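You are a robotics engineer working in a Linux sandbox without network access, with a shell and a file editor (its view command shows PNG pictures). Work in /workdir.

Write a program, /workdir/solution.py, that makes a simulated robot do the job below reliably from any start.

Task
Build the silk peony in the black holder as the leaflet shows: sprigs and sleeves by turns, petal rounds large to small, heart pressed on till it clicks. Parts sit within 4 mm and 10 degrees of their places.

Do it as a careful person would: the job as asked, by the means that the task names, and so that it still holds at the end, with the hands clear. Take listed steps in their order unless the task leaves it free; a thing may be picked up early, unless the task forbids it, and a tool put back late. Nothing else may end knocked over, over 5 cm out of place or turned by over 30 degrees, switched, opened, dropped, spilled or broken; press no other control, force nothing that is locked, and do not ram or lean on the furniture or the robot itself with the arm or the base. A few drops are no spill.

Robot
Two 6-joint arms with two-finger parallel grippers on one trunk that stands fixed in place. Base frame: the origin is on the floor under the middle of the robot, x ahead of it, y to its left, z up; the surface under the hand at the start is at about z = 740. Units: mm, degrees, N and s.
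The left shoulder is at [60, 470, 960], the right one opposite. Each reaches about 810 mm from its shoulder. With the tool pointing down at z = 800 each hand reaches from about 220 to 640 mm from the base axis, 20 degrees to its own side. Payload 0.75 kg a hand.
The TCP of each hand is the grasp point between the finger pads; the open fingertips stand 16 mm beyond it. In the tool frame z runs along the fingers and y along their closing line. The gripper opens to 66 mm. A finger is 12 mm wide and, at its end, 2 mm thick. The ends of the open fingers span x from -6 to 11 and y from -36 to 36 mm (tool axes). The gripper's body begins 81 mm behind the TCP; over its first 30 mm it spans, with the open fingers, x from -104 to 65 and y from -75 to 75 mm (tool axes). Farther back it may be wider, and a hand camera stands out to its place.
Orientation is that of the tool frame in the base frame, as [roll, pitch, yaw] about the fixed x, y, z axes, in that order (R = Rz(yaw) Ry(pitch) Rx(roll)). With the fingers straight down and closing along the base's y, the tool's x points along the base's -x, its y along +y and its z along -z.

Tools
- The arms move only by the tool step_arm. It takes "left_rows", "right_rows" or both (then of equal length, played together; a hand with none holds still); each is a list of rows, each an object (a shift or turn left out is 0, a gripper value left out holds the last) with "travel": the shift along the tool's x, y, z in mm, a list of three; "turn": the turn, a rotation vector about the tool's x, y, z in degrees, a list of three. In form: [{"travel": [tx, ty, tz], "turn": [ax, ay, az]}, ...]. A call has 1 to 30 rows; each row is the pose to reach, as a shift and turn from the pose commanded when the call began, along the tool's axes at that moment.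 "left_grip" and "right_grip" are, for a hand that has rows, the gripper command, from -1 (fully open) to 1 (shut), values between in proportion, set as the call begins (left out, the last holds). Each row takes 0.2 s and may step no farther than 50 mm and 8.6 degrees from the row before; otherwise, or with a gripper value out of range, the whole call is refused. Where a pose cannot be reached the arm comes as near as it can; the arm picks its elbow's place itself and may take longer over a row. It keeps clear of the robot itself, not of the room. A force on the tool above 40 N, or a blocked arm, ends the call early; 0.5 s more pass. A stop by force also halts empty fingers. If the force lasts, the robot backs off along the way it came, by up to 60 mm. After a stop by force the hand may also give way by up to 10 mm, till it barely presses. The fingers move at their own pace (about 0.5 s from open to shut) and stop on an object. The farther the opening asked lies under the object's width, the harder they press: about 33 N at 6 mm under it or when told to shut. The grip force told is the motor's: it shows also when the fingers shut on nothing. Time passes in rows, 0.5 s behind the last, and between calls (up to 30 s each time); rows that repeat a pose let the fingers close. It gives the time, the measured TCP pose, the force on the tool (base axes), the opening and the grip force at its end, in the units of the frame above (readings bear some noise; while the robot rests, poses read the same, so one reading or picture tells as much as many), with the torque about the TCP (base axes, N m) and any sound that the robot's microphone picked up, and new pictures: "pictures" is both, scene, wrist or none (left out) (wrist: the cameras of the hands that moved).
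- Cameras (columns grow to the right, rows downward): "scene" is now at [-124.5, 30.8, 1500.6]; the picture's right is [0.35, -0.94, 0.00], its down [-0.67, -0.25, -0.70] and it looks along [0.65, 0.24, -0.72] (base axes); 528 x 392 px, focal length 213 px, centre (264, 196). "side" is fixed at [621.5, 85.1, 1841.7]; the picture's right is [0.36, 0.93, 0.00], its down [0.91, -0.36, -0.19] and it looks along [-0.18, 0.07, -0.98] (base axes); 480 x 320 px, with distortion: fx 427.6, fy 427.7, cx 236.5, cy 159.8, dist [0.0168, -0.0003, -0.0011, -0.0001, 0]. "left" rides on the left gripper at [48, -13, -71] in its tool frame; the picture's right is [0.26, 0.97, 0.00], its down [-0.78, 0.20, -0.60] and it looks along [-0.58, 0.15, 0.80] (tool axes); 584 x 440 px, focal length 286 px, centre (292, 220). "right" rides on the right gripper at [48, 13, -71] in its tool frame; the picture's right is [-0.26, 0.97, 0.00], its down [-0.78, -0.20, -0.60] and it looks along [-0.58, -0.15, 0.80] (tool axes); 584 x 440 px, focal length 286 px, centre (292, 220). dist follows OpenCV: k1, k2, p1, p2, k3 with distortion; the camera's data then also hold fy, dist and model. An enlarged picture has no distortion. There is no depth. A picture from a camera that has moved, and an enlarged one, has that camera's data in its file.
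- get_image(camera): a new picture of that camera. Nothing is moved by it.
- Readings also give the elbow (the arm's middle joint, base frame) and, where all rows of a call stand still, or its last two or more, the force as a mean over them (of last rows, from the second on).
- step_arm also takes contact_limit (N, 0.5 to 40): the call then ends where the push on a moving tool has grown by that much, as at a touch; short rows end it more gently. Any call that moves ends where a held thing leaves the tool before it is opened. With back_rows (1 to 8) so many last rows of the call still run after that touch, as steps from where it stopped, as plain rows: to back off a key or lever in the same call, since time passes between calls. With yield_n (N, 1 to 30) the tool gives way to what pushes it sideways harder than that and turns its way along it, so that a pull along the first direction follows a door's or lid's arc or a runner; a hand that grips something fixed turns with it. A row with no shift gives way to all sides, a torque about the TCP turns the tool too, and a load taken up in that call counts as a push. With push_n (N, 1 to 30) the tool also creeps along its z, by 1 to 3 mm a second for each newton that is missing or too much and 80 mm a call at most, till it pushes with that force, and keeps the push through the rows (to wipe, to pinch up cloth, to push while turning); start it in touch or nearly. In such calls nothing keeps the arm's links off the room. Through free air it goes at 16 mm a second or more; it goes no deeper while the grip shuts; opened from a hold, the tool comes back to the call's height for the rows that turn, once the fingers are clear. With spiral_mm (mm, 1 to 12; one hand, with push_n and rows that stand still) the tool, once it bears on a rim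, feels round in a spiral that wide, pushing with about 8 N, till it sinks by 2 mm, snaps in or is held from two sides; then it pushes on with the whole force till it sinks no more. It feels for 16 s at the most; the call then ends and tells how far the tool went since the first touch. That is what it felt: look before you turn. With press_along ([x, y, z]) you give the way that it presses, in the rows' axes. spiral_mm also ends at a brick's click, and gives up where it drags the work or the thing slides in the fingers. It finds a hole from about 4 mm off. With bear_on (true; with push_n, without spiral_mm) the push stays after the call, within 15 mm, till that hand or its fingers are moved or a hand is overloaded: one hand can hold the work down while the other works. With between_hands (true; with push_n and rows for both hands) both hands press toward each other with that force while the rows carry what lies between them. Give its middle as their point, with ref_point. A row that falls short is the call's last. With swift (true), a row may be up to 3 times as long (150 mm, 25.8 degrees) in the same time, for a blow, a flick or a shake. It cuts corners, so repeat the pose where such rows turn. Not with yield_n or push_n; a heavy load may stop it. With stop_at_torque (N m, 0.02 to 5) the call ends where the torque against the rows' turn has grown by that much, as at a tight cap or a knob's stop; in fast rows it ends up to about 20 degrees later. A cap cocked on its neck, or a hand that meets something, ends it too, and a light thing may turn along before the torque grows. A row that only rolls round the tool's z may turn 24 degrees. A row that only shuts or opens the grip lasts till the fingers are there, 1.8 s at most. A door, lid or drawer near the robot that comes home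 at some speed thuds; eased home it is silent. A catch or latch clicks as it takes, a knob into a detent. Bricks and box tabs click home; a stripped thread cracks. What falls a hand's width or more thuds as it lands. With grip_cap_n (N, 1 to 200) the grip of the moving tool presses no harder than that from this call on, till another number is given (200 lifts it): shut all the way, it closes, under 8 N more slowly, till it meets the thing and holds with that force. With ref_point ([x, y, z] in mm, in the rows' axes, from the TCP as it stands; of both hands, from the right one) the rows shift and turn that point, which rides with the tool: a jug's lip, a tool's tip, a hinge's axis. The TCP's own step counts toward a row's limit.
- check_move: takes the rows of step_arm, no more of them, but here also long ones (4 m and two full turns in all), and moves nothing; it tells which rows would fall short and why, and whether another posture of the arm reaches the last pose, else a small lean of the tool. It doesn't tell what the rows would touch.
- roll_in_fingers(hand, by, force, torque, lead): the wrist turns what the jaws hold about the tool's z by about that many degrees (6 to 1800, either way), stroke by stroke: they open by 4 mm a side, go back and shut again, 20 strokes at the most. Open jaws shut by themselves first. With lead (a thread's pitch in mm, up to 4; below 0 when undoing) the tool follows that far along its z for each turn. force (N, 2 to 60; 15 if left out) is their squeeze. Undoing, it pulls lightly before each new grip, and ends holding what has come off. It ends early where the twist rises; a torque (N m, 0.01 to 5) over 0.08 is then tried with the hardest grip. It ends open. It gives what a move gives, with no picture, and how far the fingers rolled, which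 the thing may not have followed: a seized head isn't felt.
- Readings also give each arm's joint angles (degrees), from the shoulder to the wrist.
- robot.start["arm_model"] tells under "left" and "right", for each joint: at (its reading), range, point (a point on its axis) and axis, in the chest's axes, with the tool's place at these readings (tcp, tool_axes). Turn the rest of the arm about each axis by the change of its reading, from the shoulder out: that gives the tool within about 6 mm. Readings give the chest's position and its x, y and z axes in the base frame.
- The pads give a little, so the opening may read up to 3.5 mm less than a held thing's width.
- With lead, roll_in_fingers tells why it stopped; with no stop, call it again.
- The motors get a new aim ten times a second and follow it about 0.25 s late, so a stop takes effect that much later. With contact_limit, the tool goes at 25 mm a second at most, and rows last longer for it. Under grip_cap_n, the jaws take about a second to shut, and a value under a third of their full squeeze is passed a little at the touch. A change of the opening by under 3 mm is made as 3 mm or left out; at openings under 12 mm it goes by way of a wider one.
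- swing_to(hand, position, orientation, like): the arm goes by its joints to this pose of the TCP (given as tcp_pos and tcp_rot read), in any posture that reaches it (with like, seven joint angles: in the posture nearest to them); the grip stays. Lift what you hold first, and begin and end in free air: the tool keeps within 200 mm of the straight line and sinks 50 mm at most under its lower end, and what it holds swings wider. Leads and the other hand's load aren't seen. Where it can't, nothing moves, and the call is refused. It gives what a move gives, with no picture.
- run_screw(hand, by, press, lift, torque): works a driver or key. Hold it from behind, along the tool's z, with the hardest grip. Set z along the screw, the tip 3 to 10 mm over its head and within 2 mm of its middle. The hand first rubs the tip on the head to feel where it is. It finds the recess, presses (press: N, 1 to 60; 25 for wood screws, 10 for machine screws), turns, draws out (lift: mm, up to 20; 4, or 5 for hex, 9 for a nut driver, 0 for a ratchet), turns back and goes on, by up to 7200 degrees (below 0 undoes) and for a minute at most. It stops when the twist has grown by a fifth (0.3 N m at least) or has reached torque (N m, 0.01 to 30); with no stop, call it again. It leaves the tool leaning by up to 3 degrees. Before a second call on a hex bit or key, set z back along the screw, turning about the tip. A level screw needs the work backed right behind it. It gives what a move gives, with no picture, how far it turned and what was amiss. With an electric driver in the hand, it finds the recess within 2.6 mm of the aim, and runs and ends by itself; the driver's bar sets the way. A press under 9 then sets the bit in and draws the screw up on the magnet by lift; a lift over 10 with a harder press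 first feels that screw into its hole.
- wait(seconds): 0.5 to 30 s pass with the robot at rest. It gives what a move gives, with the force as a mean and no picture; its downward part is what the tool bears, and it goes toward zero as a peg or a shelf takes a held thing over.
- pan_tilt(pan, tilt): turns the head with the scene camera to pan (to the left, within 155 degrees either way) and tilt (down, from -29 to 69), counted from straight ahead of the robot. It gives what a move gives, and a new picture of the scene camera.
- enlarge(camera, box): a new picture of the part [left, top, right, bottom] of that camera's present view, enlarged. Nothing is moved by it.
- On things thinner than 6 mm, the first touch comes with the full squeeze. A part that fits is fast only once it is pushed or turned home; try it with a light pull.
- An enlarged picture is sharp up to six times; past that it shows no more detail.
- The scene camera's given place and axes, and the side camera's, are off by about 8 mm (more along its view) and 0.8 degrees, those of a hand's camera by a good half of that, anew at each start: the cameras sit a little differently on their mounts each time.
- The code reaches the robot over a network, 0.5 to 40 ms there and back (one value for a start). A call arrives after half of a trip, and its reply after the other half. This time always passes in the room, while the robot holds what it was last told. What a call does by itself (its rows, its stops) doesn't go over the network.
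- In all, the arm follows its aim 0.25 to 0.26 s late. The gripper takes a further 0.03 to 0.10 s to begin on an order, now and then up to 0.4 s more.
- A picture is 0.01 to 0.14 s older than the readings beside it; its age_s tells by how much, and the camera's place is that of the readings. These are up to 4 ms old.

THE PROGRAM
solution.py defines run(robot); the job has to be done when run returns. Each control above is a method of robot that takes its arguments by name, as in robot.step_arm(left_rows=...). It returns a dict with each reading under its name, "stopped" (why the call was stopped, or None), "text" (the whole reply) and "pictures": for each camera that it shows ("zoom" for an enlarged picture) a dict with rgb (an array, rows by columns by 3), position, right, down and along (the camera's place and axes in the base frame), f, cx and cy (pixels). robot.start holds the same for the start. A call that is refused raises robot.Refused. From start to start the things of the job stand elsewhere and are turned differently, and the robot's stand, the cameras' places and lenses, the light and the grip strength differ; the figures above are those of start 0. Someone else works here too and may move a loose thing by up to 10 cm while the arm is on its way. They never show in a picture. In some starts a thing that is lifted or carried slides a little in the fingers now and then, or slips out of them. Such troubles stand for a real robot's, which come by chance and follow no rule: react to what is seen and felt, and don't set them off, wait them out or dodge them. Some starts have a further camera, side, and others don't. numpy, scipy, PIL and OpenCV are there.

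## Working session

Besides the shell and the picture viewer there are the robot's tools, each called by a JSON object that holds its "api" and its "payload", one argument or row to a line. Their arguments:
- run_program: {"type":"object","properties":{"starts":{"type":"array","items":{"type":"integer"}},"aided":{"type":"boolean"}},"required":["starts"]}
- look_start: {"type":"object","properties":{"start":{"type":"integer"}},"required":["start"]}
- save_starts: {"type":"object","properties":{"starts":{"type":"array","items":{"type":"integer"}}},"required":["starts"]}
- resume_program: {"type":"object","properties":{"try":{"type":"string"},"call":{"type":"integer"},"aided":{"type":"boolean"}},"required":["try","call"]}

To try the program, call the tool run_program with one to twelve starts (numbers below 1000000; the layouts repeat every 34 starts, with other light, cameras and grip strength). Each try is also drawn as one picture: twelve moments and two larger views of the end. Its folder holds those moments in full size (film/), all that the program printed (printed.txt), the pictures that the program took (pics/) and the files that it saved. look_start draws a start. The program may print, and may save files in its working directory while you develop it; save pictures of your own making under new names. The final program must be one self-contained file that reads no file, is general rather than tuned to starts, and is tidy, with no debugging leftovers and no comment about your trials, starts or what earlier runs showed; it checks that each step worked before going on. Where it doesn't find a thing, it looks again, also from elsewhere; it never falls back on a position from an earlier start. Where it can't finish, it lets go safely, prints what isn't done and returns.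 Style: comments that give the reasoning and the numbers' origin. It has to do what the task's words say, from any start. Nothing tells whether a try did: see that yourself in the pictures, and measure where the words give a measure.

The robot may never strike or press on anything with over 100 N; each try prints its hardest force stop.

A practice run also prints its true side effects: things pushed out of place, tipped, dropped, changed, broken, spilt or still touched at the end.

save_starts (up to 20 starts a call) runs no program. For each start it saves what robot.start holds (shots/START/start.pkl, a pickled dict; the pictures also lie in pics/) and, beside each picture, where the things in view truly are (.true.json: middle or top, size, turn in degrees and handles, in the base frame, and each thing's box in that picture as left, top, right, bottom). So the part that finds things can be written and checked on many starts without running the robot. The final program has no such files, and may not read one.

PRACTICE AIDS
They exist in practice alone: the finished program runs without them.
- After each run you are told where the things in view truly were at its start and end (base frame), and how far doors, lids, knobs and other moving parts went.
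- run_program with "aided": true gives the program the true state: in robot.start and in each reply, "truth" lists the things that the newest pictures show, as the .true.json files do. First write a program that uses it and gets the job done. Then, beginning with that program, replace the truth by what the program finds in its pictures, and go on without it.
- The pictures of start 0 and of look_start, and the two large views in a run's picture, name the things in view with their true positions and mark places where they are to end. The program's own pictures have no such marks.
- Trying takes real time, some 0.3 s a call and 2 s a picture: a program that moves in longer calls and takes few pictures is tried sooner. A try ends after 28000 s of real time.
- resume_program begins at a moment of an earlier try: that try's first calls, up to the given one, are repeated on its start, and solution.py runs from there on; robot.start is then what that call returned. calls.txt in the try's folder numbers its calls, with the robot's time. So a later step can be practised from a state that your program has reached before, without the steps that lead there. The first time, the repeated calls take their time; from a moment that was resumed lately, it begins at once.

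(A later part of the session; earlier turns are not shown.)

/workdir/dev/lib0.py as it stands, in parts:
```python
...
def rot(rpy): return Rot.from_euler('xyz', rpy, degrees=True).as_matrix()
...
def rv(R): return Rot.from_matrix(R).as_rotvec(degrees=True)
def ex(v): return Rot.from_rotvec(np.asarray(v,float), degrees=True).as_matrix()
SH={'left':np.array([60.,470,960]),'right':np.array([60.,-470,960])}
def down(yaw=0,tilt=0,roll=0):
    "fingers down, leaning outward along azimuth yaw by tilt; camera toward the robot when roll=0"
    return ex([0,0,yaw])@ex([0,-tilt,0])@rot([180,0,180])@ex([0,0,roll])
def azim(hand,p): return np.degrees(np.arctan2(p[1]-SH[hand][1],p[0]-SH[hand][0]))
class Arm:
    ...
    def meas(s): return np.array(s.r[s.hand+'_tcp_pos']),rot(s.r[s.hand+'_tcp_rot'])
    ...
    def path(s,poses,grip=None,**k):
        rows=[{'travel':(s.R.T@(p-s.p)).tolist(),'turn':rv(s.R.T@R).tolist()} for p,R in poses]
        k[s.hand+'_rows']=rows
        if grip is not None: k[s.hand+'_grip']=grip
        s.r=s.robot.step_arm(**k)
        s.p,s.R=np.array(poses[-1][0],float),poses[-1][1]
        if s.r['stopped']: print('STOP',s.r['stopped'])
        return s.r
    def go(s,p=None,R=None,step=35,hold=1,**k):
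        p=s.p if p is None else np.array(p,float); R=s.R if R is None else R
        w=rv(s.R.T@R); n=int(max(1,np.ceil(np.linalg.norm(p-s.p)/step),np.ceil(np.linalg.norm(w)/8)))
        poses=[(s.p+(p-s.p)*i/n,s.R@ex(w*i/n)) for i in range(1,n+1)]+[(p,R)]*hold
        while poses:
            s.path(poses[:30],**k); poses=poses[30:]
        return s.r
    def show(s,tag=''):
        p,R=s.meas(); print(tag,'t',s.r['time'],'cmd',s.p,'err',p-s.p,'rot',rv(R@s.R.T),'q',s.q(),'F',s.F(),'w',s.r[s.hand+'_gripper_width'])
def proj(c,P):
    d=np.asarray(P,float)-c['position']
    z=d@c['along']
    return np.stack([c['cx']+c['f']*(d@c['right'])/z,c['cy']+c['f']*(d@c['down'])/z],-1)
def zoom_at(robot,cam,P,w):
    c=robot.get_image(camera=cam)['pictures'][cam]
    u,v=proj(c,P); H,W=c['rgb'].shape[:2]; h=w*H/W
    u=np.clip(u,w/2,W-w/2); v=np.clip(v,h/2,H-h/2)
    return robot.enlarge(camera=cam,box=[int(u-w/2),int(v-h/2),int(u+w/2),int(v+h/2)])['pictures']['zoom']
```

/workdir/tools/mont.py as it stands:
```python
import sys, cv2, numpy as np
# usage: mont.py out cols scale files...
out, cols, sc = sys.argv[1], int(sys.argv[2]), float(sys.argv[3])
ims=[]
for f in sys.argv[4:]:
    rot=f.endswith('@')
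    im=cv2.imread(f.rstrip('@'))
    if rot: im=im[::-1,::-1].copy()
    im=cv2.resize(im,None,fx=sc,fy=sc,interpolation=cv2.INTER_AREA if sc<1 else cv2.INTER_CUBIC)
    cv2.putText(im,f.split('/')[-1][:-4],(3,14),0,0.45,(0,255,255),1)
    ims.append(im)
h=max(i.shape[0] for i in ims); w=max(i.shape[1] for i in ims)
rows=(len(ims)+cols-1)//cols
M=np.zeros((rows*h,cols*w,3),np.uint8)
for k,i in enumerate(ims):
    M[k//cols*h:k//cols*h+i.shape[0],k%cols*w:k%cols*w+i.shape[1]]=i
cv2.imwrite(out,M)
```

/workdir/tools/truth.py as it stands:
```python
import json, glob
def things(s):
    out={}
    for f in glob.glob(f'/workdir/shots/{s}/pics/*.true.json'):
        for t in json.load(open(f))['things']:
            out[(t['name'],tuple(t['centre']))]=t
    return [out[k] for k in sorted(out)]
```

View /workdir/view/a.png

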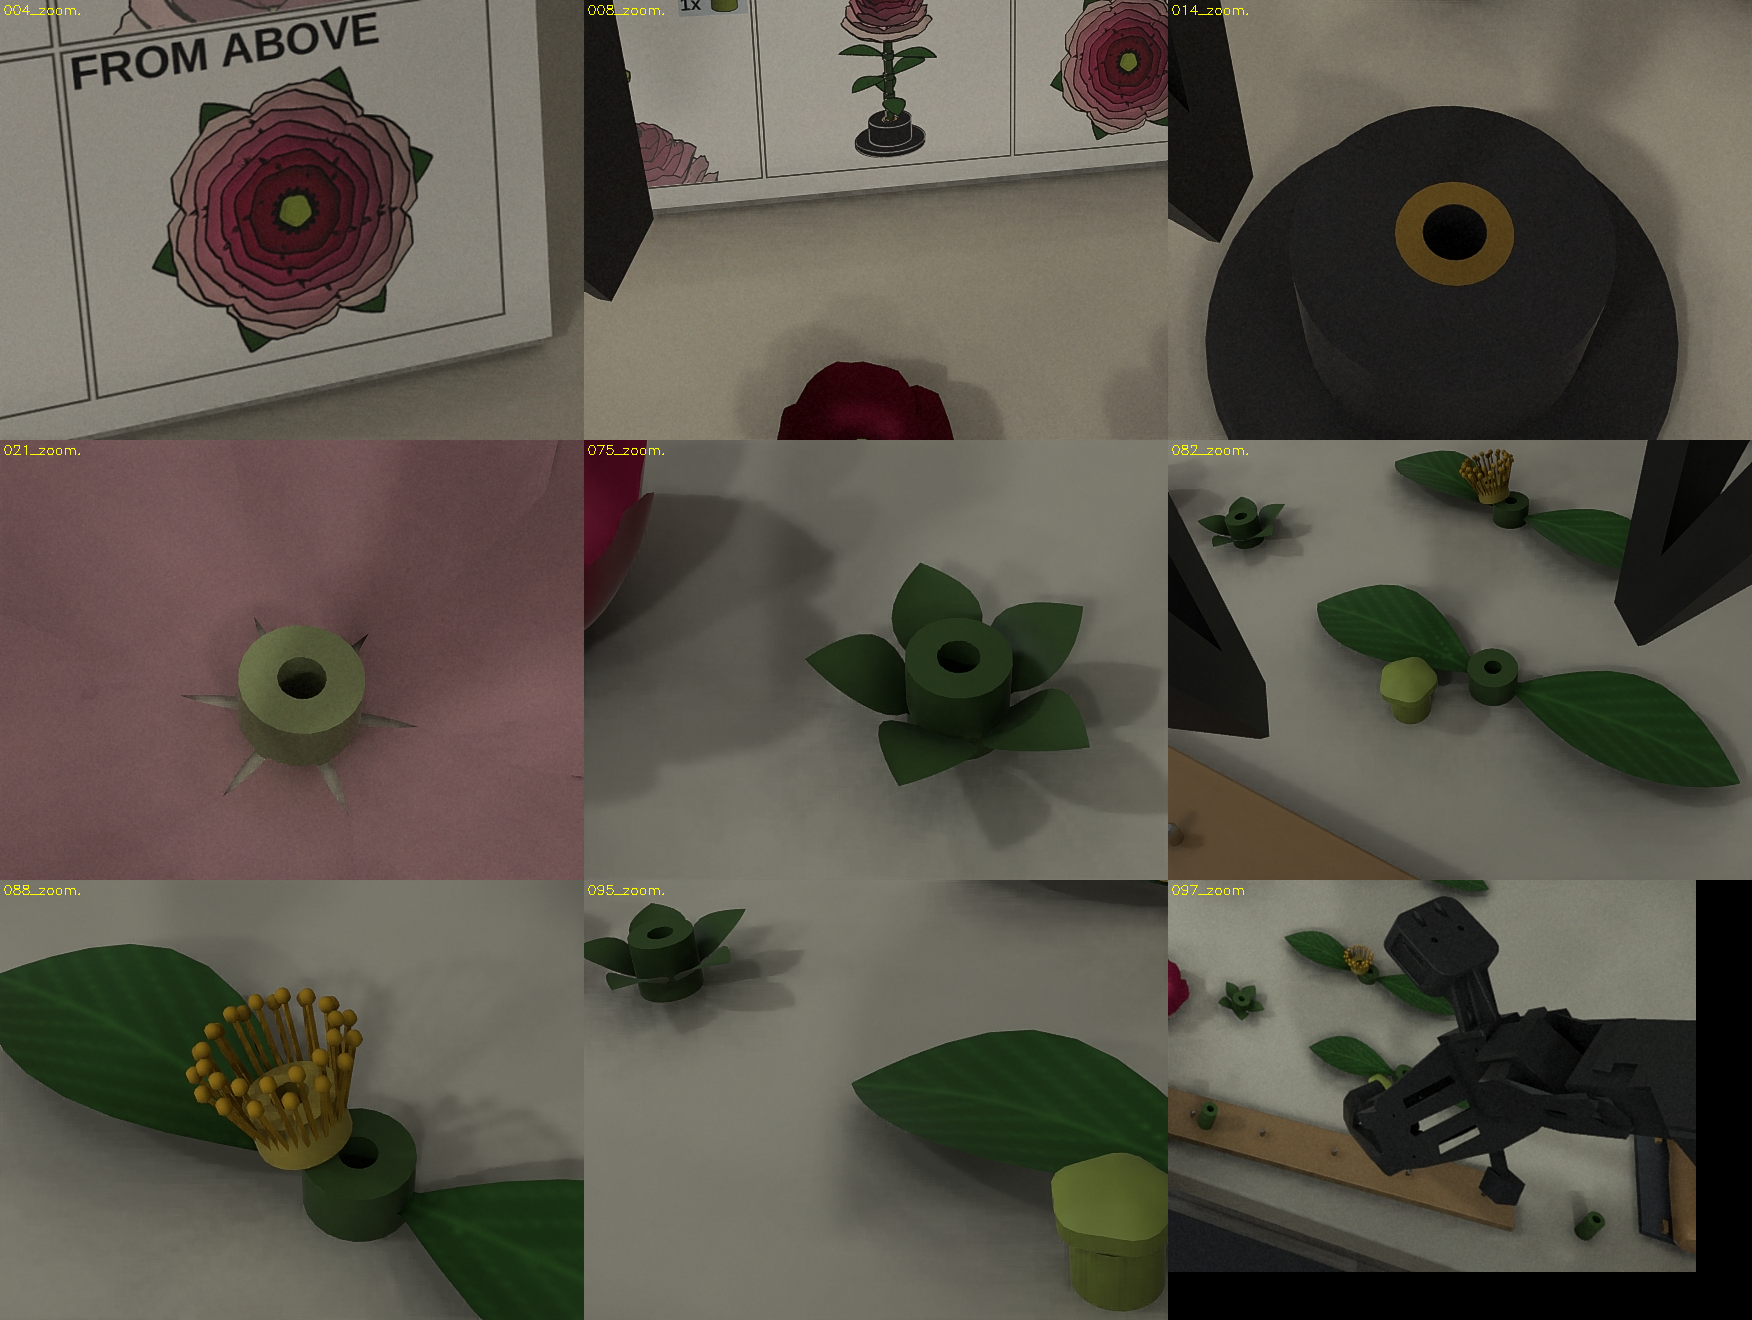

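```bash
cd /workdir; cat > dev/kin.py <<'E'
SIGN={'left':-1.,'right':1.}
def Rx(a):
    c,s=np.cos(np.radians(a)),np.sin(np.radians(a)); return np.array([[1,0,0],[0,c,-s],[0,s,c]])
def Ry(a):
    c,s=np.cos(np.radians(a)),np.sin(np.radians(a)); return np.array([[c,0,s],[0,1,0],[-s,0,c]])
def Rz(a):
    c,s=np.cos(np.radians(a)),np.sin(np.radians(a)); return np.array([[c,-s,0],[s,c,0],[0,0,1]])
FL=np.array([[0,0,1.],[0,1,0],[-1,0,0]])
def fk(hand,q,full=False):
    s=SIGN[hand]
    R1=Rz(s*q[0]); R2=R1@Ry(q[1]); el=SH[hand]+R2@[60,0,300.]
    R3=R2@Ry(q[2]-90); wr=el+R3@[300.,0,0]
    R4=R3@Rx(s*q[3]); R5=R4@Ry(q[4]); R6=R5@Rx(s*q[5])
    p=wr+R6@[200.,0,0]
    if full:
        ax=np.array([[0,0,s],R1[:,1],R1[:,1],s*R3[:,0],R4[:,1],s*R5[:,0]])
        return p,R6@FL,ax,np.array([SH[hand],SH[hand],el,wr,wr,wr])
    return p,R6@FL
LO=np.array([-175,-104,2,-175,-105,-175.]); HI=np.array([175,70,178,175,126,175.])
def ik(hand,p,R,near=None):
    s=SIGN[hand]; w=p-200*R[:,2]-SH[hand]
    az=np.degrees(np.arctan2(w[1],w[0])); r=np.hypot(w[0],w[1]); d=np.hypot(r,w[2]); a=np.hypot(60,300)
    c=(d*d-a*a-300**2)/(2*a*300)
    if abs(c)>1: return None
    bend=np.degrees(np.arccos(c)); off=np.degrees(np.arctan2(60,300))
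    up=np.degrees(np.arctan2(r,w[2]))-np.degrees(np.arctan2(300*np.sin(np.radians(bend)),a+300*c))
    q2=up-off; q3=bend+off
    M=(Rz(az)@Ry(q2+q3-90)).T@R@FL.T
    b=np.degrees(np.arccos(np.clip(M[0,0],-1,1)))
    a4=np.degrees(np.arctan2(M[1,0],-M[2,0])); a6=np.degrees(np.arctan2(M[0,1],M[0,2]))
    wrap=lambda x:(x+180)%360-180
    sols=[np.array([s*az,q2,q3,s*a4,b,s*a6]),np.array([s*az,q2,q3,wrap(s*a4+180),-b,wrap(s*a6+180)])]
    if near is None: return sols[0]
    return min(sols,key=lambda q:np.abs(q-near).sum())
E
cat dev/lib0.py dev/kin.py > /tmp/k.py; python3 - <<'E'
exec(open('/tmp/k.py').read())
E=[]
for s in range(34):
    d=pickle.load(open(f'shots/{s}/start.pkl','rb'))
    for h in SH:
        q=np.array(d['arm_model'][h]['at'])[[0,1,3,4,5,6]]
        p,R=fk(h,q); pm=np.array(d[h+'_tcp_pos']); Rm=rot(d[h+'_tcp_rot'])
        c=d['pictures'][h]; Rc=np.array([c['right'],c['down'],c['along']]).T
        E.append(np.r_[p-pm,rv(R@Rm.T),ik(h,pm,Rm,q)-q])
        if s<4: print(s,h,E[-1],Rm.T@(c['position']-pm),c['f'],(Rm.T@Rc).T.ravel().round(3).tolist(),d['pictures']['scene']['f'],d['pictures']['scene']['position'],c['rgb'].shape)
E=np.array(E); print(E.mean(0),E.std(0))
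for k in ('left','right','scene','side'):
    print(k,[ (round(pickle.load(open(f'shots/{s}/start.pkl','rb'))['pictures'][k]['f'])) for s in range(34)], set(pickle.load(open(f'shots/{s}/start.pkl','rb'))['pictures'][k]['rgb'].shape for s in range(34)))
print(np.array([pickle.load(open(f'shots/{s}/start.pkl','rb'))['pictures']['side']['position'] for s in range(12)]))
print([sorted(pickle.load(open(f'shots/{s}/start.pkl','rb'))['pictures'][k]) for s in range(3) for k in ('left','scene')])
E
```

```text
0 left [ 0.34 -0.52 -0.28  0.03  0.01 -0.11 -0.04 -0.14  0.11  0.02 -0.01  0.07] [ 47.82 -13.51 -70.68] 285.9 [0.257, 0.967, 0.001, -0.776, 0.207, -0.596, -0.577, 0.152, 0.803] 212.6 [-124.5   30.8 1500.6] (440, 584, 3)
0 right [-0.04  0.25 -0.5  -0.01  0.04  0.07 -0.01 -0.07  0.01 -0.03  0.03  0.06] [ 48.59  12.82 -70.84] 285.9 [-0.254, 0.967, 0.002, -0.777, -0.203, -0.597, -0.577, -0.154, 0.803] 212.6 [-124.5   30.8 1500.6] (440, 584, 3)
1 left [ 0.2  -0.21 -0.36  0.01  0.04 -0.04  0.01 -0.08  0.05 -0.02  0.01  0.05] [ 47.89 -11.98 -70.57] 285.9 [0.256, 0.967, 0.002, -0.776, 0.206, -0.596, -0.577, 0.151, 0.803] 226.8 [-134.8   10.5 1481.4] (440, 584, 3)
1 right [ 0.36  0.28 -0.36  0.    0.09  0.02  0.05 -0.13  0.12 -0.07 -0.04  0.08] [ 47.37  12.19 -70.96] 285.9 [-0.256, 0.967, 0.002, -0.776, -0.205, -0.596, -0.576, -0.154, 0.803] 226.8 [-134.8   10.5 1481.4] (440, 584, 3)
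2 left [ 0.12 -0.48 -0.55  0.03  0.   -0.08 -0.02 -0.12  0.08  0.01  0.02  0.06] [ 48.09 -13.74 -70.44] 285.9 [0.256, 0.967, 0.002, -0.775, 0.207, -0.597, -0.578, 0.152, 0.802] 199.3 [-128.8   16.9 1489.4] (440, 584, 3)
2 right [ 0.39  0.28 -0.38  0.    0.03  0.    0.02 -0.11  0.07 -0.02  0.02  0.02] [ 48.27  13.02 -70.83] 285.9 [-0.255, 0.967, 0.002, -0.776, -0.204, -0.597, -0.577, -0.154, 0.802] 199.3 [-128.8   16.9 1489.4] (440, 584, 3)
3 left [ 0.02 -0.21 -0.27 -0.02  0.01 -0.07 -0.01 -0.03 -0.01 -0.02  0.05  0.07] [ 48.92 -12.86 -70.61] 285.9 [0.256, 0.967, -0.001, -0.776, 0.205, -0.596, -0.576, 0.154, 0.803] 253.1 [-137.8    8.4 1478.5] (440, 584, 3)
3 right [ 0.34  0.2  -0.51 -0.01  0.04  0.02  0.03 -0.11  0.06 -0.03  0.02  0.06] [ 47.97  13.36 -70.99] 285.9 [-0.256, 0.967, -0.001, -0.777, -0.206, -0.595, -0.575, -0.152, 0.804] 253.1 [-137.8    8.4 1478.5] (440, 584, 3)
[ 0.19 -0.06 -0.39  0.    0.04 -0.01  0.01 -0.1   0.07 -0.03 -0.    0.06] [0.14 0.33 0.13 0.03 0.03 0.06 0.02 0.04 0.05 0.03 0.04 0.04]
left [286, 286, 286, 286, 286, 286, 286, 286, 286, 286, 286, 286, 286, 286, 286, 286, 286, 286, 286, 286, 286, 286, 286, 286, 286, 286, 286, 286, 286, 286, 286, 286, 286, 286] {(440, 584, 3)}
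right [286, 286, 286, 286, 286, 286, 286, 286, 286, 286, 286, 286, 286, 286, 286, 286, 286, 286, 286, 286, 286, 286, 286, 286, 286, 286, 286, 286, 286, 286, 286, 286, 286, 286] {(440, 584, 3)}
scene [213, 227, 199, 253, 200, 220, 251, 228, 255, 267, 203, 206, 269, 262, 244, 269, 215, 234, 205, 237, 234, 201, 198, 256, 261, 211, 259, 272, 224, 261, 207, 236, 207, 211] {(392, 528, 3)}
side [428, 401, 370, 369, 403, 392, 363, 416, 362, 350, 405, 368, 359, 423, 369, 428, 391, 372, 366, 428, 410, 409, 411, 361, 428, 400, 405, 368, 361, 355, 428, 428, 428, 376] {(320, 480, 3)}
[[ 621.5   85.1 1841.7]
 [ 237.6 -108.3 1819.9]
 [ 717.8 -624.7 1488.3]
 [ 775.5    5.5 1751.5]
 [ 626.    10.4 1804.6]
 [ 106.8  109.3 1811.1]
 [ 765.7  223.8 1764. ]
 [ 110.8 -132.9 1760. ]
 [ 138.2   30.6 1810.6]
 [ 273.6  103.5 1803.5]
 [ 571.7  -66.7 1828.6]
 [ 141.2  191.1 1804.5]]
[['age_s', 'along', 'cx', 'cy', 'down', 'f', 'position', 'rgb', 'right'], ['age_s', 'along', 'cx', 'cy', 'down', 'f', 'position', 'rgb', 'right'], ['age_s', 'along', 'cx', 'cy', 'down', 'f', 'position', 'rgb', 'right'], ['age_s', 'along', 'cx', 'cy', 'down', 'f', 'position', 'rgb', 'right'], ['age_s', 'along', 'cx', 'cy', 'down', 'f', 'position', 'rgb', 'right'], ['age_s', 'along', 'cx', 'cy', 'down', 'f', 'position', 'rgb', 'right']]
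```

```bash
cd /workdir; cat > dev/lib1.py <<'E'
class Arm2(Arm):
    def __init__(s,robot,hand):
        Arm.__init__(s,robot,hand); s.u=s.q()
    def swing(s,p,R,**k):
        Arm.swing(s,p,R,**k); s.u=ik(s.hand,s.p,s.R,s.q()); return s.r
    def play(s,qs,**k):
        qs=list(qs)
        while qs:
            s.path([fk(s.hand,q) for q in qs[:30]],**k); s.u=np.array(qs[:30][-1]); qs=qs[30:]
            extra=[l for l in s.r['text'].split('\n') if not l.startswith(('time','left_','right_','chest','head'))]
            if extra: print('TEXT',extra)
        return s.r
    def goq(s,q,step=40,hold=1,**k):
        q=np.array(q,float)
        P=[fk(s.hand,s.u+(q-s.u)*t) for t in np.linspace(0,1,11)]
        n=max(max(np.linalg.norm(a[0]-b[0])/step,np.linalg.norm(rv(a[1].T@b[1]))/7.5) for a,b in zip(P,P[1:]))*10
        n=int(max(1,np.ceil(n)))
        return s.play([s.u+(q-s.u)*i/n for i in range(1,n+1)]+[q]*hold,**k)
    def ok(s,p,R):
        q=ik(s.hand,np.array(p,float),R,s.u)
        return q if q is not None and (q>LO+1).all() and (q<HI-1).all() and q[2]>14 else None
    def goj(s,p,R,**k):
        q=s.ok(p,R); assert q is not None,(p,R)
        return s.goq(q,**k)
    def line(s,p,R=None,step=30,hold=1,**k):
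        p=np.array(p,float); R=s.R if R is None else R
        w=rv(s.R.T@R); n=int(max(1,np.ceil(np.linalg.norm(p-s.p)/step),np.ceil(np.linalg.norm(w)/7)))
        qs=[s.ok(s.p+(p-s.p)*i/n,s.R@ex(w*i/n)) for i in range(1,n+1)]
        assert all(q is not None for q in qs)
        return s.play(qs+[qs[-1]]*hold,**k)
def strip(r):
    return {k:v for k,v in r.items() if k not in('text',)}
E
cat > dev/e3.py <<'E'
def run(robot):
    L=Arm2(robot,'left'); Rr=Arm2(robot,'right')
    Rr.swing([330,-450,1050],down())
    L.swing([340,400,1050],down())
    rng=np.random.default_rng(1); log=[]
    for A,ctr,spread in ((L,[470,250,745],[110,200,0]),(Rr,[470,-20,745],[90,90,0])):
        n=0
        while n<36:
            P=np.array(ctr)+rng.uniform(-1,1,3)*spread
            R=down(azim(A.hand,P)+rng.uniform(-25,25),rng.uniform(-10,45),rng.uniform(-70,70) if n%3==0 else rng.uniform(-10,10))
            cam=np.array([48,-13 if A.hand=='left' else 13,-71.]); al=np.array([-.45,.15 if A.hand=='left' else -.15,.88])
            p=P-R@(cam+al*rng.uniform(200,380))
            q=A.ok(p,R)
            if q is None or p[2]<850 or p[0]>600 or q[4]<15 or q[2]>140 or abs(q[3])>80: continue
            A.goq(q,hold=3,pictures='wrist'); n+=1
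            log.append((A.hand,A.u.copy(),strip(A.r)))
        A.goq([-10,-15,105,0,87,0])
    pickle.dump(log,open('cal.pkl','wb'))
    for P,yaw,tilt in (([285,175,757],-52,0),([305,380,757],-10,-10)):
        R=down(yaw,tilt); p=np.array(P)-R@(np.array([48,-13,-71.])+np.array([-.45,.15,.88])*170)
        L.goj(p+[0,0,80],R); L.goj(p,R); L.show()
        zoom_at(robot,'left',P,200);zoom_at(robot,'left',P,100)
E
cat dev/lib0.py dev/kin.py dev/lib1.py dev/e3.py > solution.py
```

```text
(no output)
```

{"api": "run_program", "payload": {
  "starts": [0,1]
}}

```text
start 0: the program ran to its end; ended at 196 s after 88 calls; force stops 0; side effects: none; picture: runs/008_start0/film.png
truly, at the start (base frame, mm): stem holder middle [482.0, 182.0, 760.0], turned -54.0 degrees; flower stem middle [295.0, 288.0, 757.0], turned -175.0 degrees; leaf sprig middle [379.0, -153.0, 746.0], turned -90.0 degrees; stem sleeve middle [358.0, 137.0, 751.0], turned -123.0 degrees; leaf sprig middle [462.0, -119.0, 746.0], turned 79.0 degrees; stem sleeve middle [288.0, -22.0, 759.0], turned 35.0 degrees; leaf sprig middle [588.0, -137.0, 746.0], turned -90.0 degrees; stem sleeve middle [303.0, -277.0, 751.0], turned 98.0 degrees; calyx middle [399.0, -27.0, 746.0], turned -97.0 degrees; petal round middle [682.0, 514.0, 747.0], turned -161.0 degrees; petal round middle [407.0, 345.0, 751.0], turned -70.0 degrees; petal round middle [369.0, 507.0, 754.0], turned 34.0 degrees; petal round middle [569.0, 335.0, 754.0], turned -9.0 degrees; petal round middle [563.0, 24.0, 753.0], turned 1.0 degrees; petal round middle [378.0, 41.0, 752.0], turned -158.0 degrees; petal round middle [595.0, 139.0, 750.0], turned 92.0 degrees
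truly, at the end (base frame, mm): stem holder middle [482.0, 182.0, 760.0], turned -54.0 degrees; flower stem middle [295.0, 288.0, 757.0], turned -175.0 degrees; leaf sprig middle [379.0, -153.0, 746.0], turned -90.0 degrees; stem sleeve middle [358.0, 137.0, 751.0], turned -123.0 degrees; leaf sprig middle [462.0, -119.0, 746.0], turned 79.0 degrees; stem sleeve middle [288.0, -22.0, 759.0], turned 35.0 degrees; leaf sprig middle [588.0, -137.0, 746.0], turned -90.0 degrees; stem sleeve middle [303.0, -277.0, 751.0], turned 98.0 degrees; calyx middle [399.0, -27.0, 746.0], turned -97.0 degrees; petal round middle [682.0, 514.0, 747.0], turned -161.0 degrees; petal round middle [407.0, 345.0, 751.0], turned -70.0 degrees; petal round middle [369.0, 507.0, 754.0], turned 34.0 degrees; petal round middle [569.0, 335.0, 754.0], turned -9.0 degrees; petal round middle [563.0, 24.0, 753.0], turned 1.0 degrees; petal round middle [378.0, 41.0, 752.0], turned -158.0 degrees; petal round middle [595.0, 139.0, 750.0], turned 92.0 degrees
["right joints allow a turn about the tool's z of: [170.0, -170.0]"]
TEXT ["right joints allow a turn about the tool's z of: [270.0, -80.0]"]
TEXT ["right joints allow a turn about the tool's z of: [160.0, -180.0]"]
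TEXT ["right joints allow a turn about the tool's z of: [160.0, -190.0]"]
TEXT ["right joints allow a turn about the tool's z of: [130.0, -210.0]"]
TEXT ["right joints allow a turn about the tool's z of: [150.0, -190.0]"]
TEXT ["right joints allow a turn about the tool's z of: [140.0, -210.0]"]
TEXT ["right joints allow a turn about the tool's z of: [240.0, -110.0]"]
TEXT ["right joints allow a turn about the tool's z of: [170.0, -180.0]"]
TEXT ["right joints allow a turn about the tool's z of: [160.0, -180.0]"]
TEXT ["right joints allow a turn about the tool's z of: [150.0, -190.0]"]
TEXT ["right joints allow a turn about the tool's z of: [160.0, -180.0]"]
TEXT ["right joints allow a turn about the tool's z of: [210.0, -130.0]"]
TEXT ["right joints allow a turn about the tool's z of: [290.0, -50.0]"]
TEXT ["right joints allow a turn about the tool's z of: [160.0, -190.0]"]
TEXT ["right joints allow a turn about the tool's z of: [150.0, -190.0]"]
TEXT ["right joints allow a turn about the tool's z of: [140.0, -200.0]"]
TEXT ["right joints allow a turn about the tool's z of: [160.0, -190.0]"]
TEXT ["right joints allow a turn about the tool's z of: [140.0, -200.0]"]
TEXT ["right joints allow a turn about the tool's z of: [200.0, -140.0]"]
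TEXT ["right joints allow a turn about the tool's z of: [150.0, -190.0]"]
TEXT ["right joints allow a turn about the tool's z of: [190.0, -150.0]"]
TEXT ["right joints allow a turn about the tool's z of: [240.0, -110.0]"]
TEXT ["right joints allow a turn about the tool's z of: [190.0, -150.0]"]
TEXT ["right joints allow a turn about the tool's z of: [200.0, -140.0]"]
TEXT ["right joints allow a turn about the tool's z of: [170.0, -170.0]"]
TEXT ["left joints allow a turn about the tool's z of: [170.0, -170.0]"]
TEXT ["left joints allow a turn about the tool's z of: [170.0, -170.0]"]
 t 192.6 cmd [257.6  189.76 835.6 ] err [ 0.4   0.94 -0.7 ] rot [ 0.2 -0.1  0.3] q [ 54.8  12.6 120.4  -0.3  47.1   3.3] F [ 1.5 -1.9  5.3] w 66.0
TEXT ["left joints allow a turn about the tool's z of: [180.0, -160.0]"]
TEXT ["left joints allow a turn about the tool's z of: [180.0, -160.0]"]
 t 196.0 cmd [288.63 370.19 839.35] err [0.47 0.91 0.75] rot [0.11 0.08 0.18] q [ 21.8   3.7 133.1   2.5  53.2  10.2] F [ 2.4 -0.9  4.9] w 66.0

start 1: the program ran to its end; ended at 197 s after 88 calls; force stops 0; side effects: none; picture: runs/008_start1/film.png
truly, at the start (base frame, mm): stem holder middle [510.0, 136.0, 760.0], turned -111.0 degrees; flower stem middle [344.0, 223.0, 757.0], turned 177.0 degrees; leaf sprig middle [451.0, -192.0, 746.0], turned -89.0 degrees; stem sleeve middle [413.0, 84.0, 751.0], turned -35.0 degrees; leaf sprig middle [516.0, -160.0, 746.0], turned 98.0 degrees; stem sleeve middle [451.0, -75.0, 751.0], turned 2.0 degrees; leaf sprig middle [621.0, -186.0, 746.0], turned -88.0 degrees; stem sleeve middle [395.0, -293.0, 751.0], turned -55.0 degrees; calyx middle [470.0, -295.0, 746.0], turned -174.0 degrees; petal round middle [704.0, 463.0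, 747.0], turned -134.0 degrees; petal round middle [473.0, 309.0, 751.0], turned -87.0 degrees; petal round middle [516.0, 472.0, 754.0], turned -66.0 degrees; petal round middle [614.0, 268.0, 754.0], turned -10.0 degrees; petal round middle [641.0, -38.0, 753.0], turned 52.0 degrees; petal round middle [445.0, 6.0, 752.0], turned -20.0 degrees; petal round middle [527.0, 14.0, 750.0], turned 42.0 degrees
truly, at the end (base frame, mm): stem holder middle [510.0, 136.0, 760.0], turned -111.0 degrees; flower stem middle [344.0, 223.0, 757.0], turned 177.0 degrees; leaf sprig middle [451.0, -192.0, 746.0], turned -89.0 degrees; stem sleeve middle [413.0, 84.0, 751.0], turned -35.0 degrees; leaf sprig middle [516.0, -160.0, 746.0], turned 98.0 degrees; stem sleeve middle [451.0, -75.0, 751.0], turned 2.0 degrees; leaf sprig middle [621.0, -186.0, 746.0], turned -88.0 degrees; stem sleeve middle [395.0, -293.0, 751.0], turned -55.0 degrees; calyx middle [470.0, -295.0, 746.0], turned -174.0 degrees; petal round middle [704.0, 463.0, 747.0], turned -134.0 degrees; petal round middle [473.0, 309.0, 751.0], turned -87.0 degrees; petal round middle [516.0, 472.0, 754.0], turned -66.0 degrees; petal round middle [614.0, 268.0, 754.0], turned -10.0 degrees; petal round middle [641.0, -38.0, 753.0], turned 52.0 degrees; petal round middle [445.0, 6.0, 752.0], turned -20.0 degrees; petal round middle [527.0, 14.0, 750.0], turned 42.0 degrees
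t joints allow a turn about the tool's z of: [170.0, -170.0]"]
TEXT ["right joints allow a turn about the tool's z of: [270.0, -80.0]"]
TEXT ["right joints allow a turn about the tool's z of: [160.0, -180.0]"]
TEXT ["right joints allow a turn about the tool's z of: [160.0, -190.0]"]
TEXT ["right joints allow a turn about the tool's z of: [130.0, -210.0]"]
TEXT ["right joints allow a turn about the tool's z of: [150.0, -190.0]"]
TEXT ["right joints allow a turn about the tool's z of: [140.0, -210.0]"]
TEXT ["right joints allow a turn about the tool's z of: [240.0, -110.0]"]
TEXT ["right joints allow a turn about the tool's z of: [170.0, -180.0]"]
TEXT ["right joints allow a turn about the tool's z of: [160.0, -180.0]"]
TEXT ["right joints allow a turn about the tool's z of: [150.0, -190.0]"]
TEXT ["right joints allow a turn about the tool's z of: [160.0, -180.0]"]
TEXT ["right joints allow a turn about the tool's z of: [210.0, -130.0]"]
TEXT ["right joints allow a turn about the tool's z of: [290.0, -50.0]"]
TEXT ["right joints allow a turn about the tool's z of: [160.0, -190.0]"]
TEXT ["right joints allow a turn about the tool's z of: [150.0, -190.0]"]
TEXT ["right joints allow a turn about the tool's z of: [140.0, -200.0]"]
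TEXT ["right joints allow a turn about the tool's z of: [160.0, -190.0]"]
TEXT ["right joints allow a turn about the tool's z of: [140.0, -200.0]"]
TEXT ["right joints allow a turn about the tool's z of: [200.0, -140.0]"]
TEXT ["right joints allow a turn about the tool's z of: [150.0, -190.0]"]
TEXT ["right joints allow a turn about the tool's z of: [190.0, -150.0]"]
TEXT ["right joints allow a turn about the tool's z of: [240.0, -110.0]"]
TEXT ["right joints allow a turn about the tool's z of: [190.0, -150.0]"]
TEXT ["right joints allow a turn about the tool's z of: [200.0, -140.0]"]
TEXT ["right joints allow a turn about the tool's z of: [170.0, -170.0]"]
TEXT ["left joints allow a turn about the tool's z of: [170.0, -170.0]"]
TEXT ["left joints allow a turn about the tool's z of: [170.0, -170.0]"]
 t 193.2 cmd [257.6  189.76 835.6 ] err [-0.3   2.04 -1.  ] rot [ 0.3   0.11 -0.  ] q [ 54.7  12.6 120.6  -0.1  47.2   2.7] F [ 0.2 -1.3  5.3] w 66.0
TEXT ["left joints allow a turn about the tool's z of: [180.0, -160.0]"]
TEXT ["left joints allow a turn about the tool's z of: [180.0, -160.0]"]
 t 196.6 cmd [288.63 370.19 839.35] err [ 0.37 -1.49 -1.25] rot [0.23 0.16 0.06] q [ 22.3   4.1 133.    2.4  52.8  10.7] F [ 1.4 -1.3  5.2] w 66.0
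```

```bash
cd /workdir; ls runs; ls runs/*start1
```

```text
002_start1
004_start0
005_start0
006_start0
007_start0
008_start0
008_start1
runs/002_start1:
pics

runs/008_start1:
cal.pkl
calls.txt
film
film.png
pics
printed.txt
solution.py
```

```bash
cd /workdir/runs/008_start0/pics; Z=($(ls *zoom.png)); W=($(ls *_left.png)); python3 ../../../tools/mont.py /workdir/view/a.png 3 1 ${Z[0]}@ ${Z[1]}@ ${Z[2]}@ ${Z[3]}@ ${W[5]}@ ${W[9]}@
```

```text
(no output)
```

View /workdir/view/a.png

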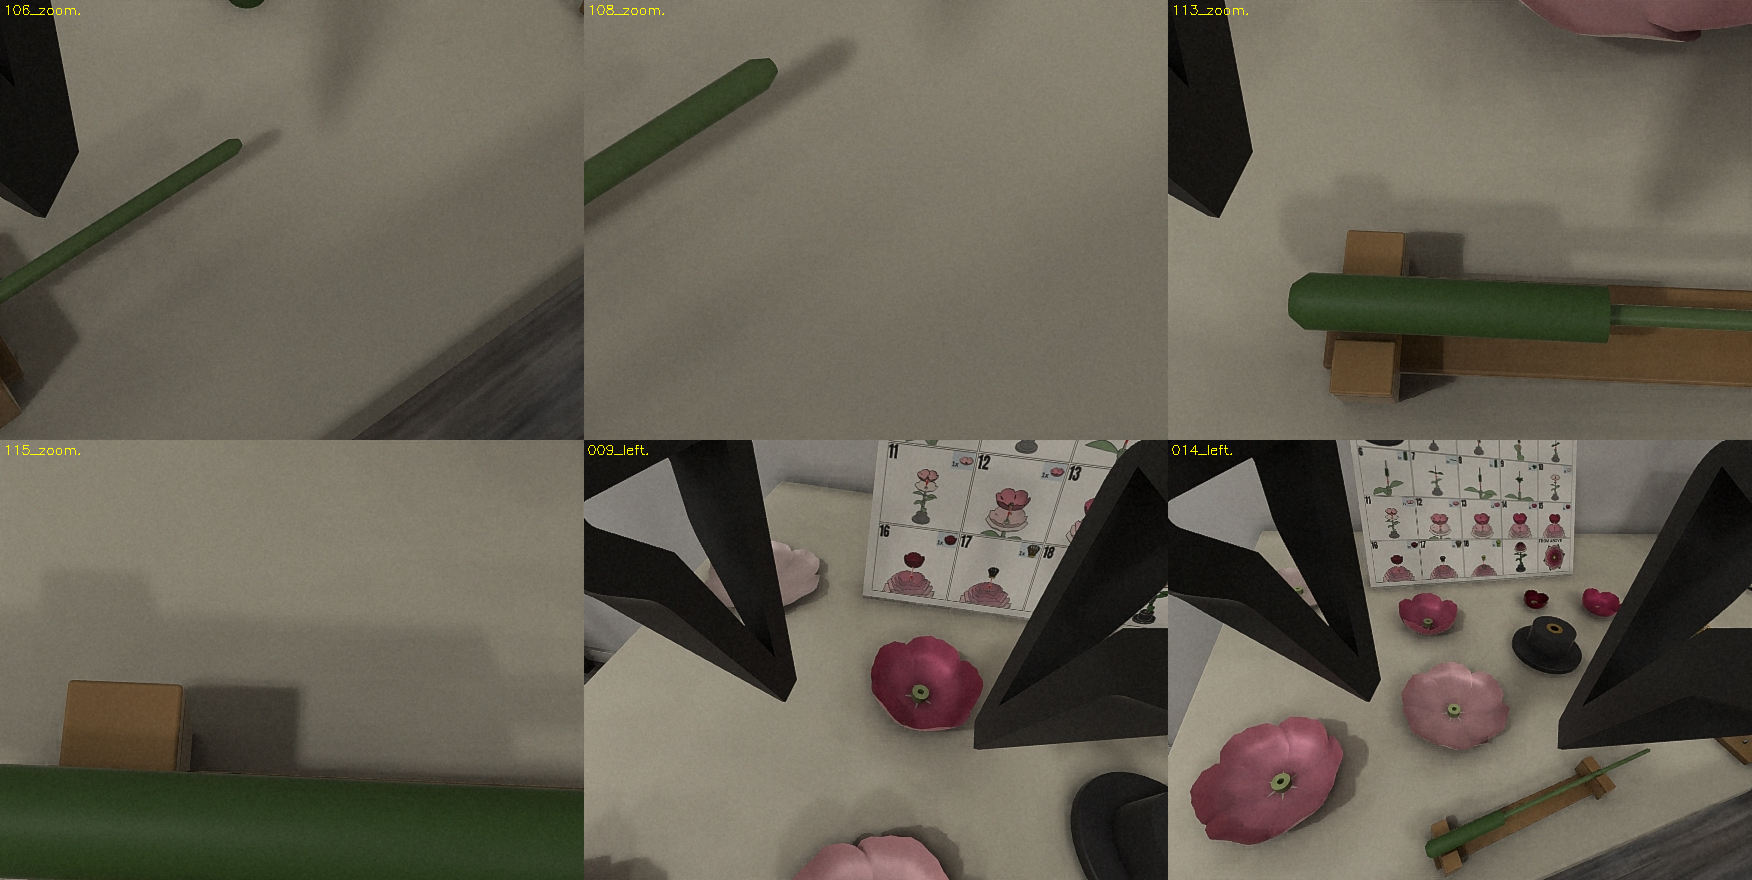

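```bash
cd /workdir; cat > dev/calfit.py <<'E'
import sys; sys.path.insert(0,'/workdir/tools')
exec(open('/workdir/dev/lib0.py').read()); exec(open('/workdir/dev/kin.py').read())
from truth import things
from scipy.optimize import least_squares
def hubs(rgb):
    im=cv2.GaussianBlur(rgb.astype(np.float32),(0,0),0.7)
    lum=im.sum(2); w=np.median(im[(lum>np.percentile(lum,55))&(lum<np.percentile(lum,90))],0); n=im/w
    r,g,b=n[...,0],n[...,1],n[...,2]
    m=((g>r*1.03)&(g>b*1.2)&(g>0.55))|((r>b*1.9)&(g>b*1.4)&(r>.35))
    cs,h=cv2.findContours(m.astype(np.uint8),cv2.RETR_CCOMP,cv2.CHAIN_APPROX_NONE)
    out=[]
    if h is None: return out
    for c,hh in zip(cs,h[0]):
        if hh[3]>=0 and len(c)>=5:
            mk=np.zeros(m.shape,np.uint8); cv2.drawContours(mk,[c],-1,1,-1); mk=cv2.dilate(mk,np.ones((2,2),np.uint8),anchor=(0,0))|mk
            mk=np.zeros(m.shape,np.uint8); cv2.drawContours(mk,[c],-1,1,-1)
            ys,xs=np.nonzero(mk); v=lum[ys,xs]; wt=np.clip(np.percentile(v,90)-v,0,None); wt=np.minimum(wt,0.6*wt.max())
            if wt.sum()>0 and v.min()<0.5*v.max(): out.append([(xs*wt).sum()/wt.sum()+.5,(ys*wt).sum()/wt.sum()+.5])
    return out
def load(run,s):
    log=pickle.load(open(f'/workdir/runs/{run}_start{s}/cal.pkl','rb'))
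    T=things(s); LM=np.array([[*t['centre'][:2],747 if t['name']=='petal round' else 780] for t in T if t['name'] in('petal round','stem holder')])
    obs=[]
    for i,(hand,u,r) in enumerate(log):
        c=r['pictures'][hand]; H=np.array(hubs(c['rgb'])).reshape(-1,2)
        P=proj(c,LM); z=(LM-c['position'])@c['along']
        for h in H:
            d=np.linalg.norm(P-h,axis=1); d[z<0]=1e9; k=d.argmin()
            if d[k]<28: obs.append((i,k,h))
    return log,LM,obs
if __name__=='__main__':
  for s in (0,1):
    log,LM,obs=load('008',s)
    for hand in SH:
        O=[o for o in obs if log[o[0]][0]==hand]
        I=sorted({o[0] for o in O})
        rd={i:(np.array(log[i][2][hand+'_tcp_pos']),rot(log[i][2][hand+'_tcp_rot'])) for i in I}
        Q={i:ik(hand,*rd[i],log[i][1]) for i in I}
        c=log[I[0]][2]['pictures'][hand]; p0,R0=rd[I[0]]
        tc=R0.T@(c['position']-p0); Rc=R0.T@np.array([c['right'],c['down'],c['along']]).T
        def lever(q):
            p,R,ax,pt=fk(hand,q,True); el,wr=pt[2],pt[3]
            ms=[((SH[hand]+el)/2,.8,1),((el+wr)/2,.8,2),(wr+R[:,2]*90,.9,5)]
            return np.array([sum(m*9.81e-3*np.cross(c-pt[j],[0,0,-1])@ax[j] for c,m,l in ms if l>=j) for j in range(6)])
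        G={i:lever(Q[i]) for i in I}
        def res(x,mode):
            dq,dt,dr,k,bl,base,dl=x[:6],x[6:9],x[9:12],x[12:18],x[18:24],x[24:30],x[30:].reshape(-1,3)
            cams={}
            for i in I:
                q=Q[i]+dq*('o' in mode)+k*G[i]*('g' in mode)+bl*np.sign(log[i][1]-(log[i-1][1] if i and log[i-1][0]==hand else 0))*('b' in mode)
                p,R=fk(hand,q)
                if 'B' in mode: p=SH[hand]+ex(base[3:])@(p-SH[hand])+base[:3]; R=ex(base[3:])@R
                cams[i]=(p+R@(tc+dt),R@ex(dr)@Rc)
            out=[]
            for i,k_,h in O:
                d=cams[i][1].T@(LM[k_]+dl[k_]-cams[i][0]); out.append(285.9*d[:2]/d[2]+[292,220]-h)
            return np.r_[np.ravel(out),x[:30]*.02,dl.ravel()*1.]
        print('start',s,hand,len(O),'obs; raw rms',np.sqrt(np.mean(res(np.zeros(30+LM.size),'')[:2*len(O)]**2)))
        for mode in ('','o','og','ogb','ogB'):
            f=least_squares(res,np.zeros(30+LM.size),args=(mode,),loss='soft_l1',f_scale=.5); x=f.x
            e=np.linalg.norm(f.fun[:2*len(O)].reshape(-1,2),axis=1)
            print(f'  {mode:4s} med {np.median(e):.2f} p90 {np.percentile(e,90):.2f} dq',x[:6],'dt',x[6:9],'dr',x[9:12],'k',x[12:18],('bl',x[18:24]) if 'b' in mode else '',x[24:30] if 'B' in mode else '')
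E
python3 dev/calfit.py
```

```text
start 0 left 80 obs; raw rms 10.12643417929255
       med 5.12 p90 9.57 dq [0. 0. 0. 0. 0. 0.] dt [-6.08 17.71 -6.65] dr [ 3.52  0.59 -1.94] k [ 0. -0. -0. -0.  0.  0.]  
  o    med 0.36 p90 0.73 dq [-1.35  0.09 -0.35  4.03  0.29 -2.15] dt [ 0.33  3.3  -3.34] dr [ 0.16 -0.79 -0.69] k [-0.  0.  0.  0.  0. -0.]  
  og   med 0.32 p90 0.75 dq [-1.37 -0.61 -0.15  4.01  0.31 -2.13] dt [ 0.29  3.23 -0.71] dr [ 0.15 -0.81 -0.63] k [ 0.    0.03  0.02  1.37  0.44 -0.  ]  
  ogb  med 0.34 p90 0.76 dq [-1.37 -0.71 -0.08  4.02  0.29 -2.09] dt [ 0.31  3.14 -0.63] dr [ 0.13 -0.81 -0.59] k [-0.    0.04  0.01  1.58  0.51  0.  ] ('bl', array([ 0.02, -0.01,  0.01,  0.01,  0.02,  0.01])) 
  ogB  med 0.19 p90 0.41 dq [-0.63 -0.72 -0.26  3.99  0.24 -1.81] dt [ 0.18  2.54 -4.02] dr [-0.02 -0.74 -0.36] k [ 0.    0.01  0.01  0.07 -0.06 -0.  ]  [-0.2   3.08 -1.24 -0.25  0.72  0.62]
start 0 right 24 obs; raw rms 10.663030454748776
       med 2.79 p90 6.03 dq [0. 0. 0. 0. 0. 0.] dt [8.29 6.08 0.86] dr [ 0.83 -2.55 -0.13] k [-0.  0.  0.  0.  0.  0.]  
  o    med 0.41 p90 0.87 dq [ 0.95  0.23 -0.38 -0.64 -1.79 -0.06] dt [2.6  0.17 0.49] dr [-0.06 -0.35  0.43] k [ 0. -0.  0.  0.  0. -0.]  
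  og   med 0.37 p90 0.51 dq [ 0.88  0.72 -0.95 -0.59 -1.86  0.21] dt [ 3.55  0.84 -2.46] dr [-0.08 -0.64  0.32] k [-0.   -0.03  0.18 -0.08 -0.89  0.  ]  
  ogb  med 0.30 p90 0.51 dq [ 0.9   0.74 -0.9  -0.6  -1.85  0.15] dt [ 3.54  0.7  -2.8 ] dr [-0.08 -0.61  0.37] k [-0.   -0.03  0.16 -0.18 -0.92  0.  ] ('bl', array([0.  , 0.01, 0.01, 0.01, 0.01, 0.06])) 
  ogB  med 0.19 p90 0.33 dq [ 0.35 -1.51  0.22 -0.54 -2.33  0.25] dt [3.3  0.92 0.09] dr [-0.08 -0.47  0.24] k [ 0.   -0.03 -0.03 -0.5  -0.29  0.  ]  [-1.57 -2.76  6.69 -1.35  1.85  0.35]
start 1 left 62 obs; raw rms 10.49215412785598
       med 3.76 p90 8.11 dq [0. 0. 0. 0. 0. 0.] dt [ -5.14 -10.6   14.34] dr [-3.53  1.38  4.39] k [ 0. -0.  0.  0. -0.  0.]  
  o    med 0.45 p90 0.87 dq [ 1.06  0.14 -0.41 -2.8   1.95 -1.91] dt [-3.09  1.81  9.55] dr [0.29 0.64 1.05] k [ 0.  0.  0.  0.  0. -0.]  
  og   med 0.34 p90 0.77 dq [ 0.93  0.97 -0.85 -2.81  2.23 -1.77] dt [-2.01  1.28 11.18] dr [0.18 0.47 1.13] k [-0.   -0.09 -0.07  0.03  0.62 -0.  ]  
  ogb  med 0.28 p90 0.80 dq [ 0.89  1.51 -1.16 -2.79  2.13 -1.77] dt [-2.01  1.26  8.95] dr [0.16 0.43 1.15] k [ 0.   -0.11 -0.01 -0.72  0.06 -0.  ] ('bl', array([-0.03, -0.02, -0.02, -0.01, -0.02,  0.03])) 
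  ogB  med 0.24 p90 0.46 dq [ 0.46 -0.53 -0.27 -2.78  2.48 -1.92] dt [-1.72  1.45  9.21] dr [0.22 0.34 1.06] k [-0.    0.01 -0.06  0.2   0.08 -0.  ]  [ 5.89 -2.6  -2.27  0.14  0.56 -0.44]
start 1 right 21 obs; raw rms 9.831160276308129
       med 4.90 p90 10.95 dq [0. 0. 0. 0. 0. 0.] dt [ 5.63  1.97 19.37] dr [-1.37 -2.9   3.14] k [ 0. -0. -0. -0. -0. -0.]  
  o    med 0.32 p90 0.65 dq [ 0.84 -0.02  0.34 -3.29  0.19  2.76] dt [-1.15  3.57  3.17] dr [-0.24  0.33 -0.45] k [-0.  0.  0.  0. -0.  0.]  
  og   med 0.23 p90 0.54 dq [ 0.76  1.08 -0.28 -3.22  0.59  2.94] dt [-0.01  4.39  4.19] dr [-0.04  0.07 -0.69] k [ 0.   -0.08 -0.01 -0.78  0.21 -0.  ]  
  ogb  med 0.19 p90 0.48 dq [ 0.77  1.15 -0.56 -3.28  0.53  3.11] dt [-0.55  4.62  3.16] dr [ 0.01  0.19 -0.82] k [ 0.   -0.08  0.06 -1.44  0.04  0.  ] ('bl', array([-0.01, -0.03, -0.01,  0.02, -0.  , -0.05])) 
  ogB  med 0.16 p90 0.27 dq [ 0.39 -0.09  0.33 -3.22  0.94  2.71] dt [1.06 4.15 2.76] dr [-0.08 -0.2  -0.49] k [-0.   -0.01 -0.06 -0.43 -0.34 -0.  ]  [ 3.35  5.48  0.56 -0.67  0.05  0.39]
```

```bash
cd /workdir; sed -i "s/l.startswith(('time','left_','right_','chest','head'))/l.startswith(('time','left_','right_','chest','head','left joints','right joints'))/" dev/lib1.py; cat > dev/e4.py <<'E'
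def run(robot):
    L=Arm2(robot,'left'); Rr=Arm2(robot,'right')
    Rr.swing([400,-300,1000],down(30,10))
    L.swing([420,120,1000],down(-45,10))
    log=[]
    for g in (-1,-.5,0,.4,.6,1):
        L.go(grip=g,hold=4,pictures='wrist'); print(g,L.r['left_gripper_width'],L.r['left_grip_force'])
        z=robot.enlarge(camera='left',box=[170,90,410,270]); log.append(strip(z))
    L.go(grip=.6,hold=4)
    for roll in (0,90,-45):
        L.goj([420,60,1000],down(-49,0,roll))
        Rr.goj([350,-75,1000],down(55,55)); Rr.show()
        z=robot.get_image(camera='right'); log.append(strip(z))
        z=zoom_at(robot,'right',L.meas()[0]+[0,0,10],200); log.append(z)
    pickle.dump(log,open('fing.pkl','wb'))
E
cat dev/lib0.py dev/kin.py dev/lib1.py dev/e4.py > solution.py
```

```text
(no output)
```

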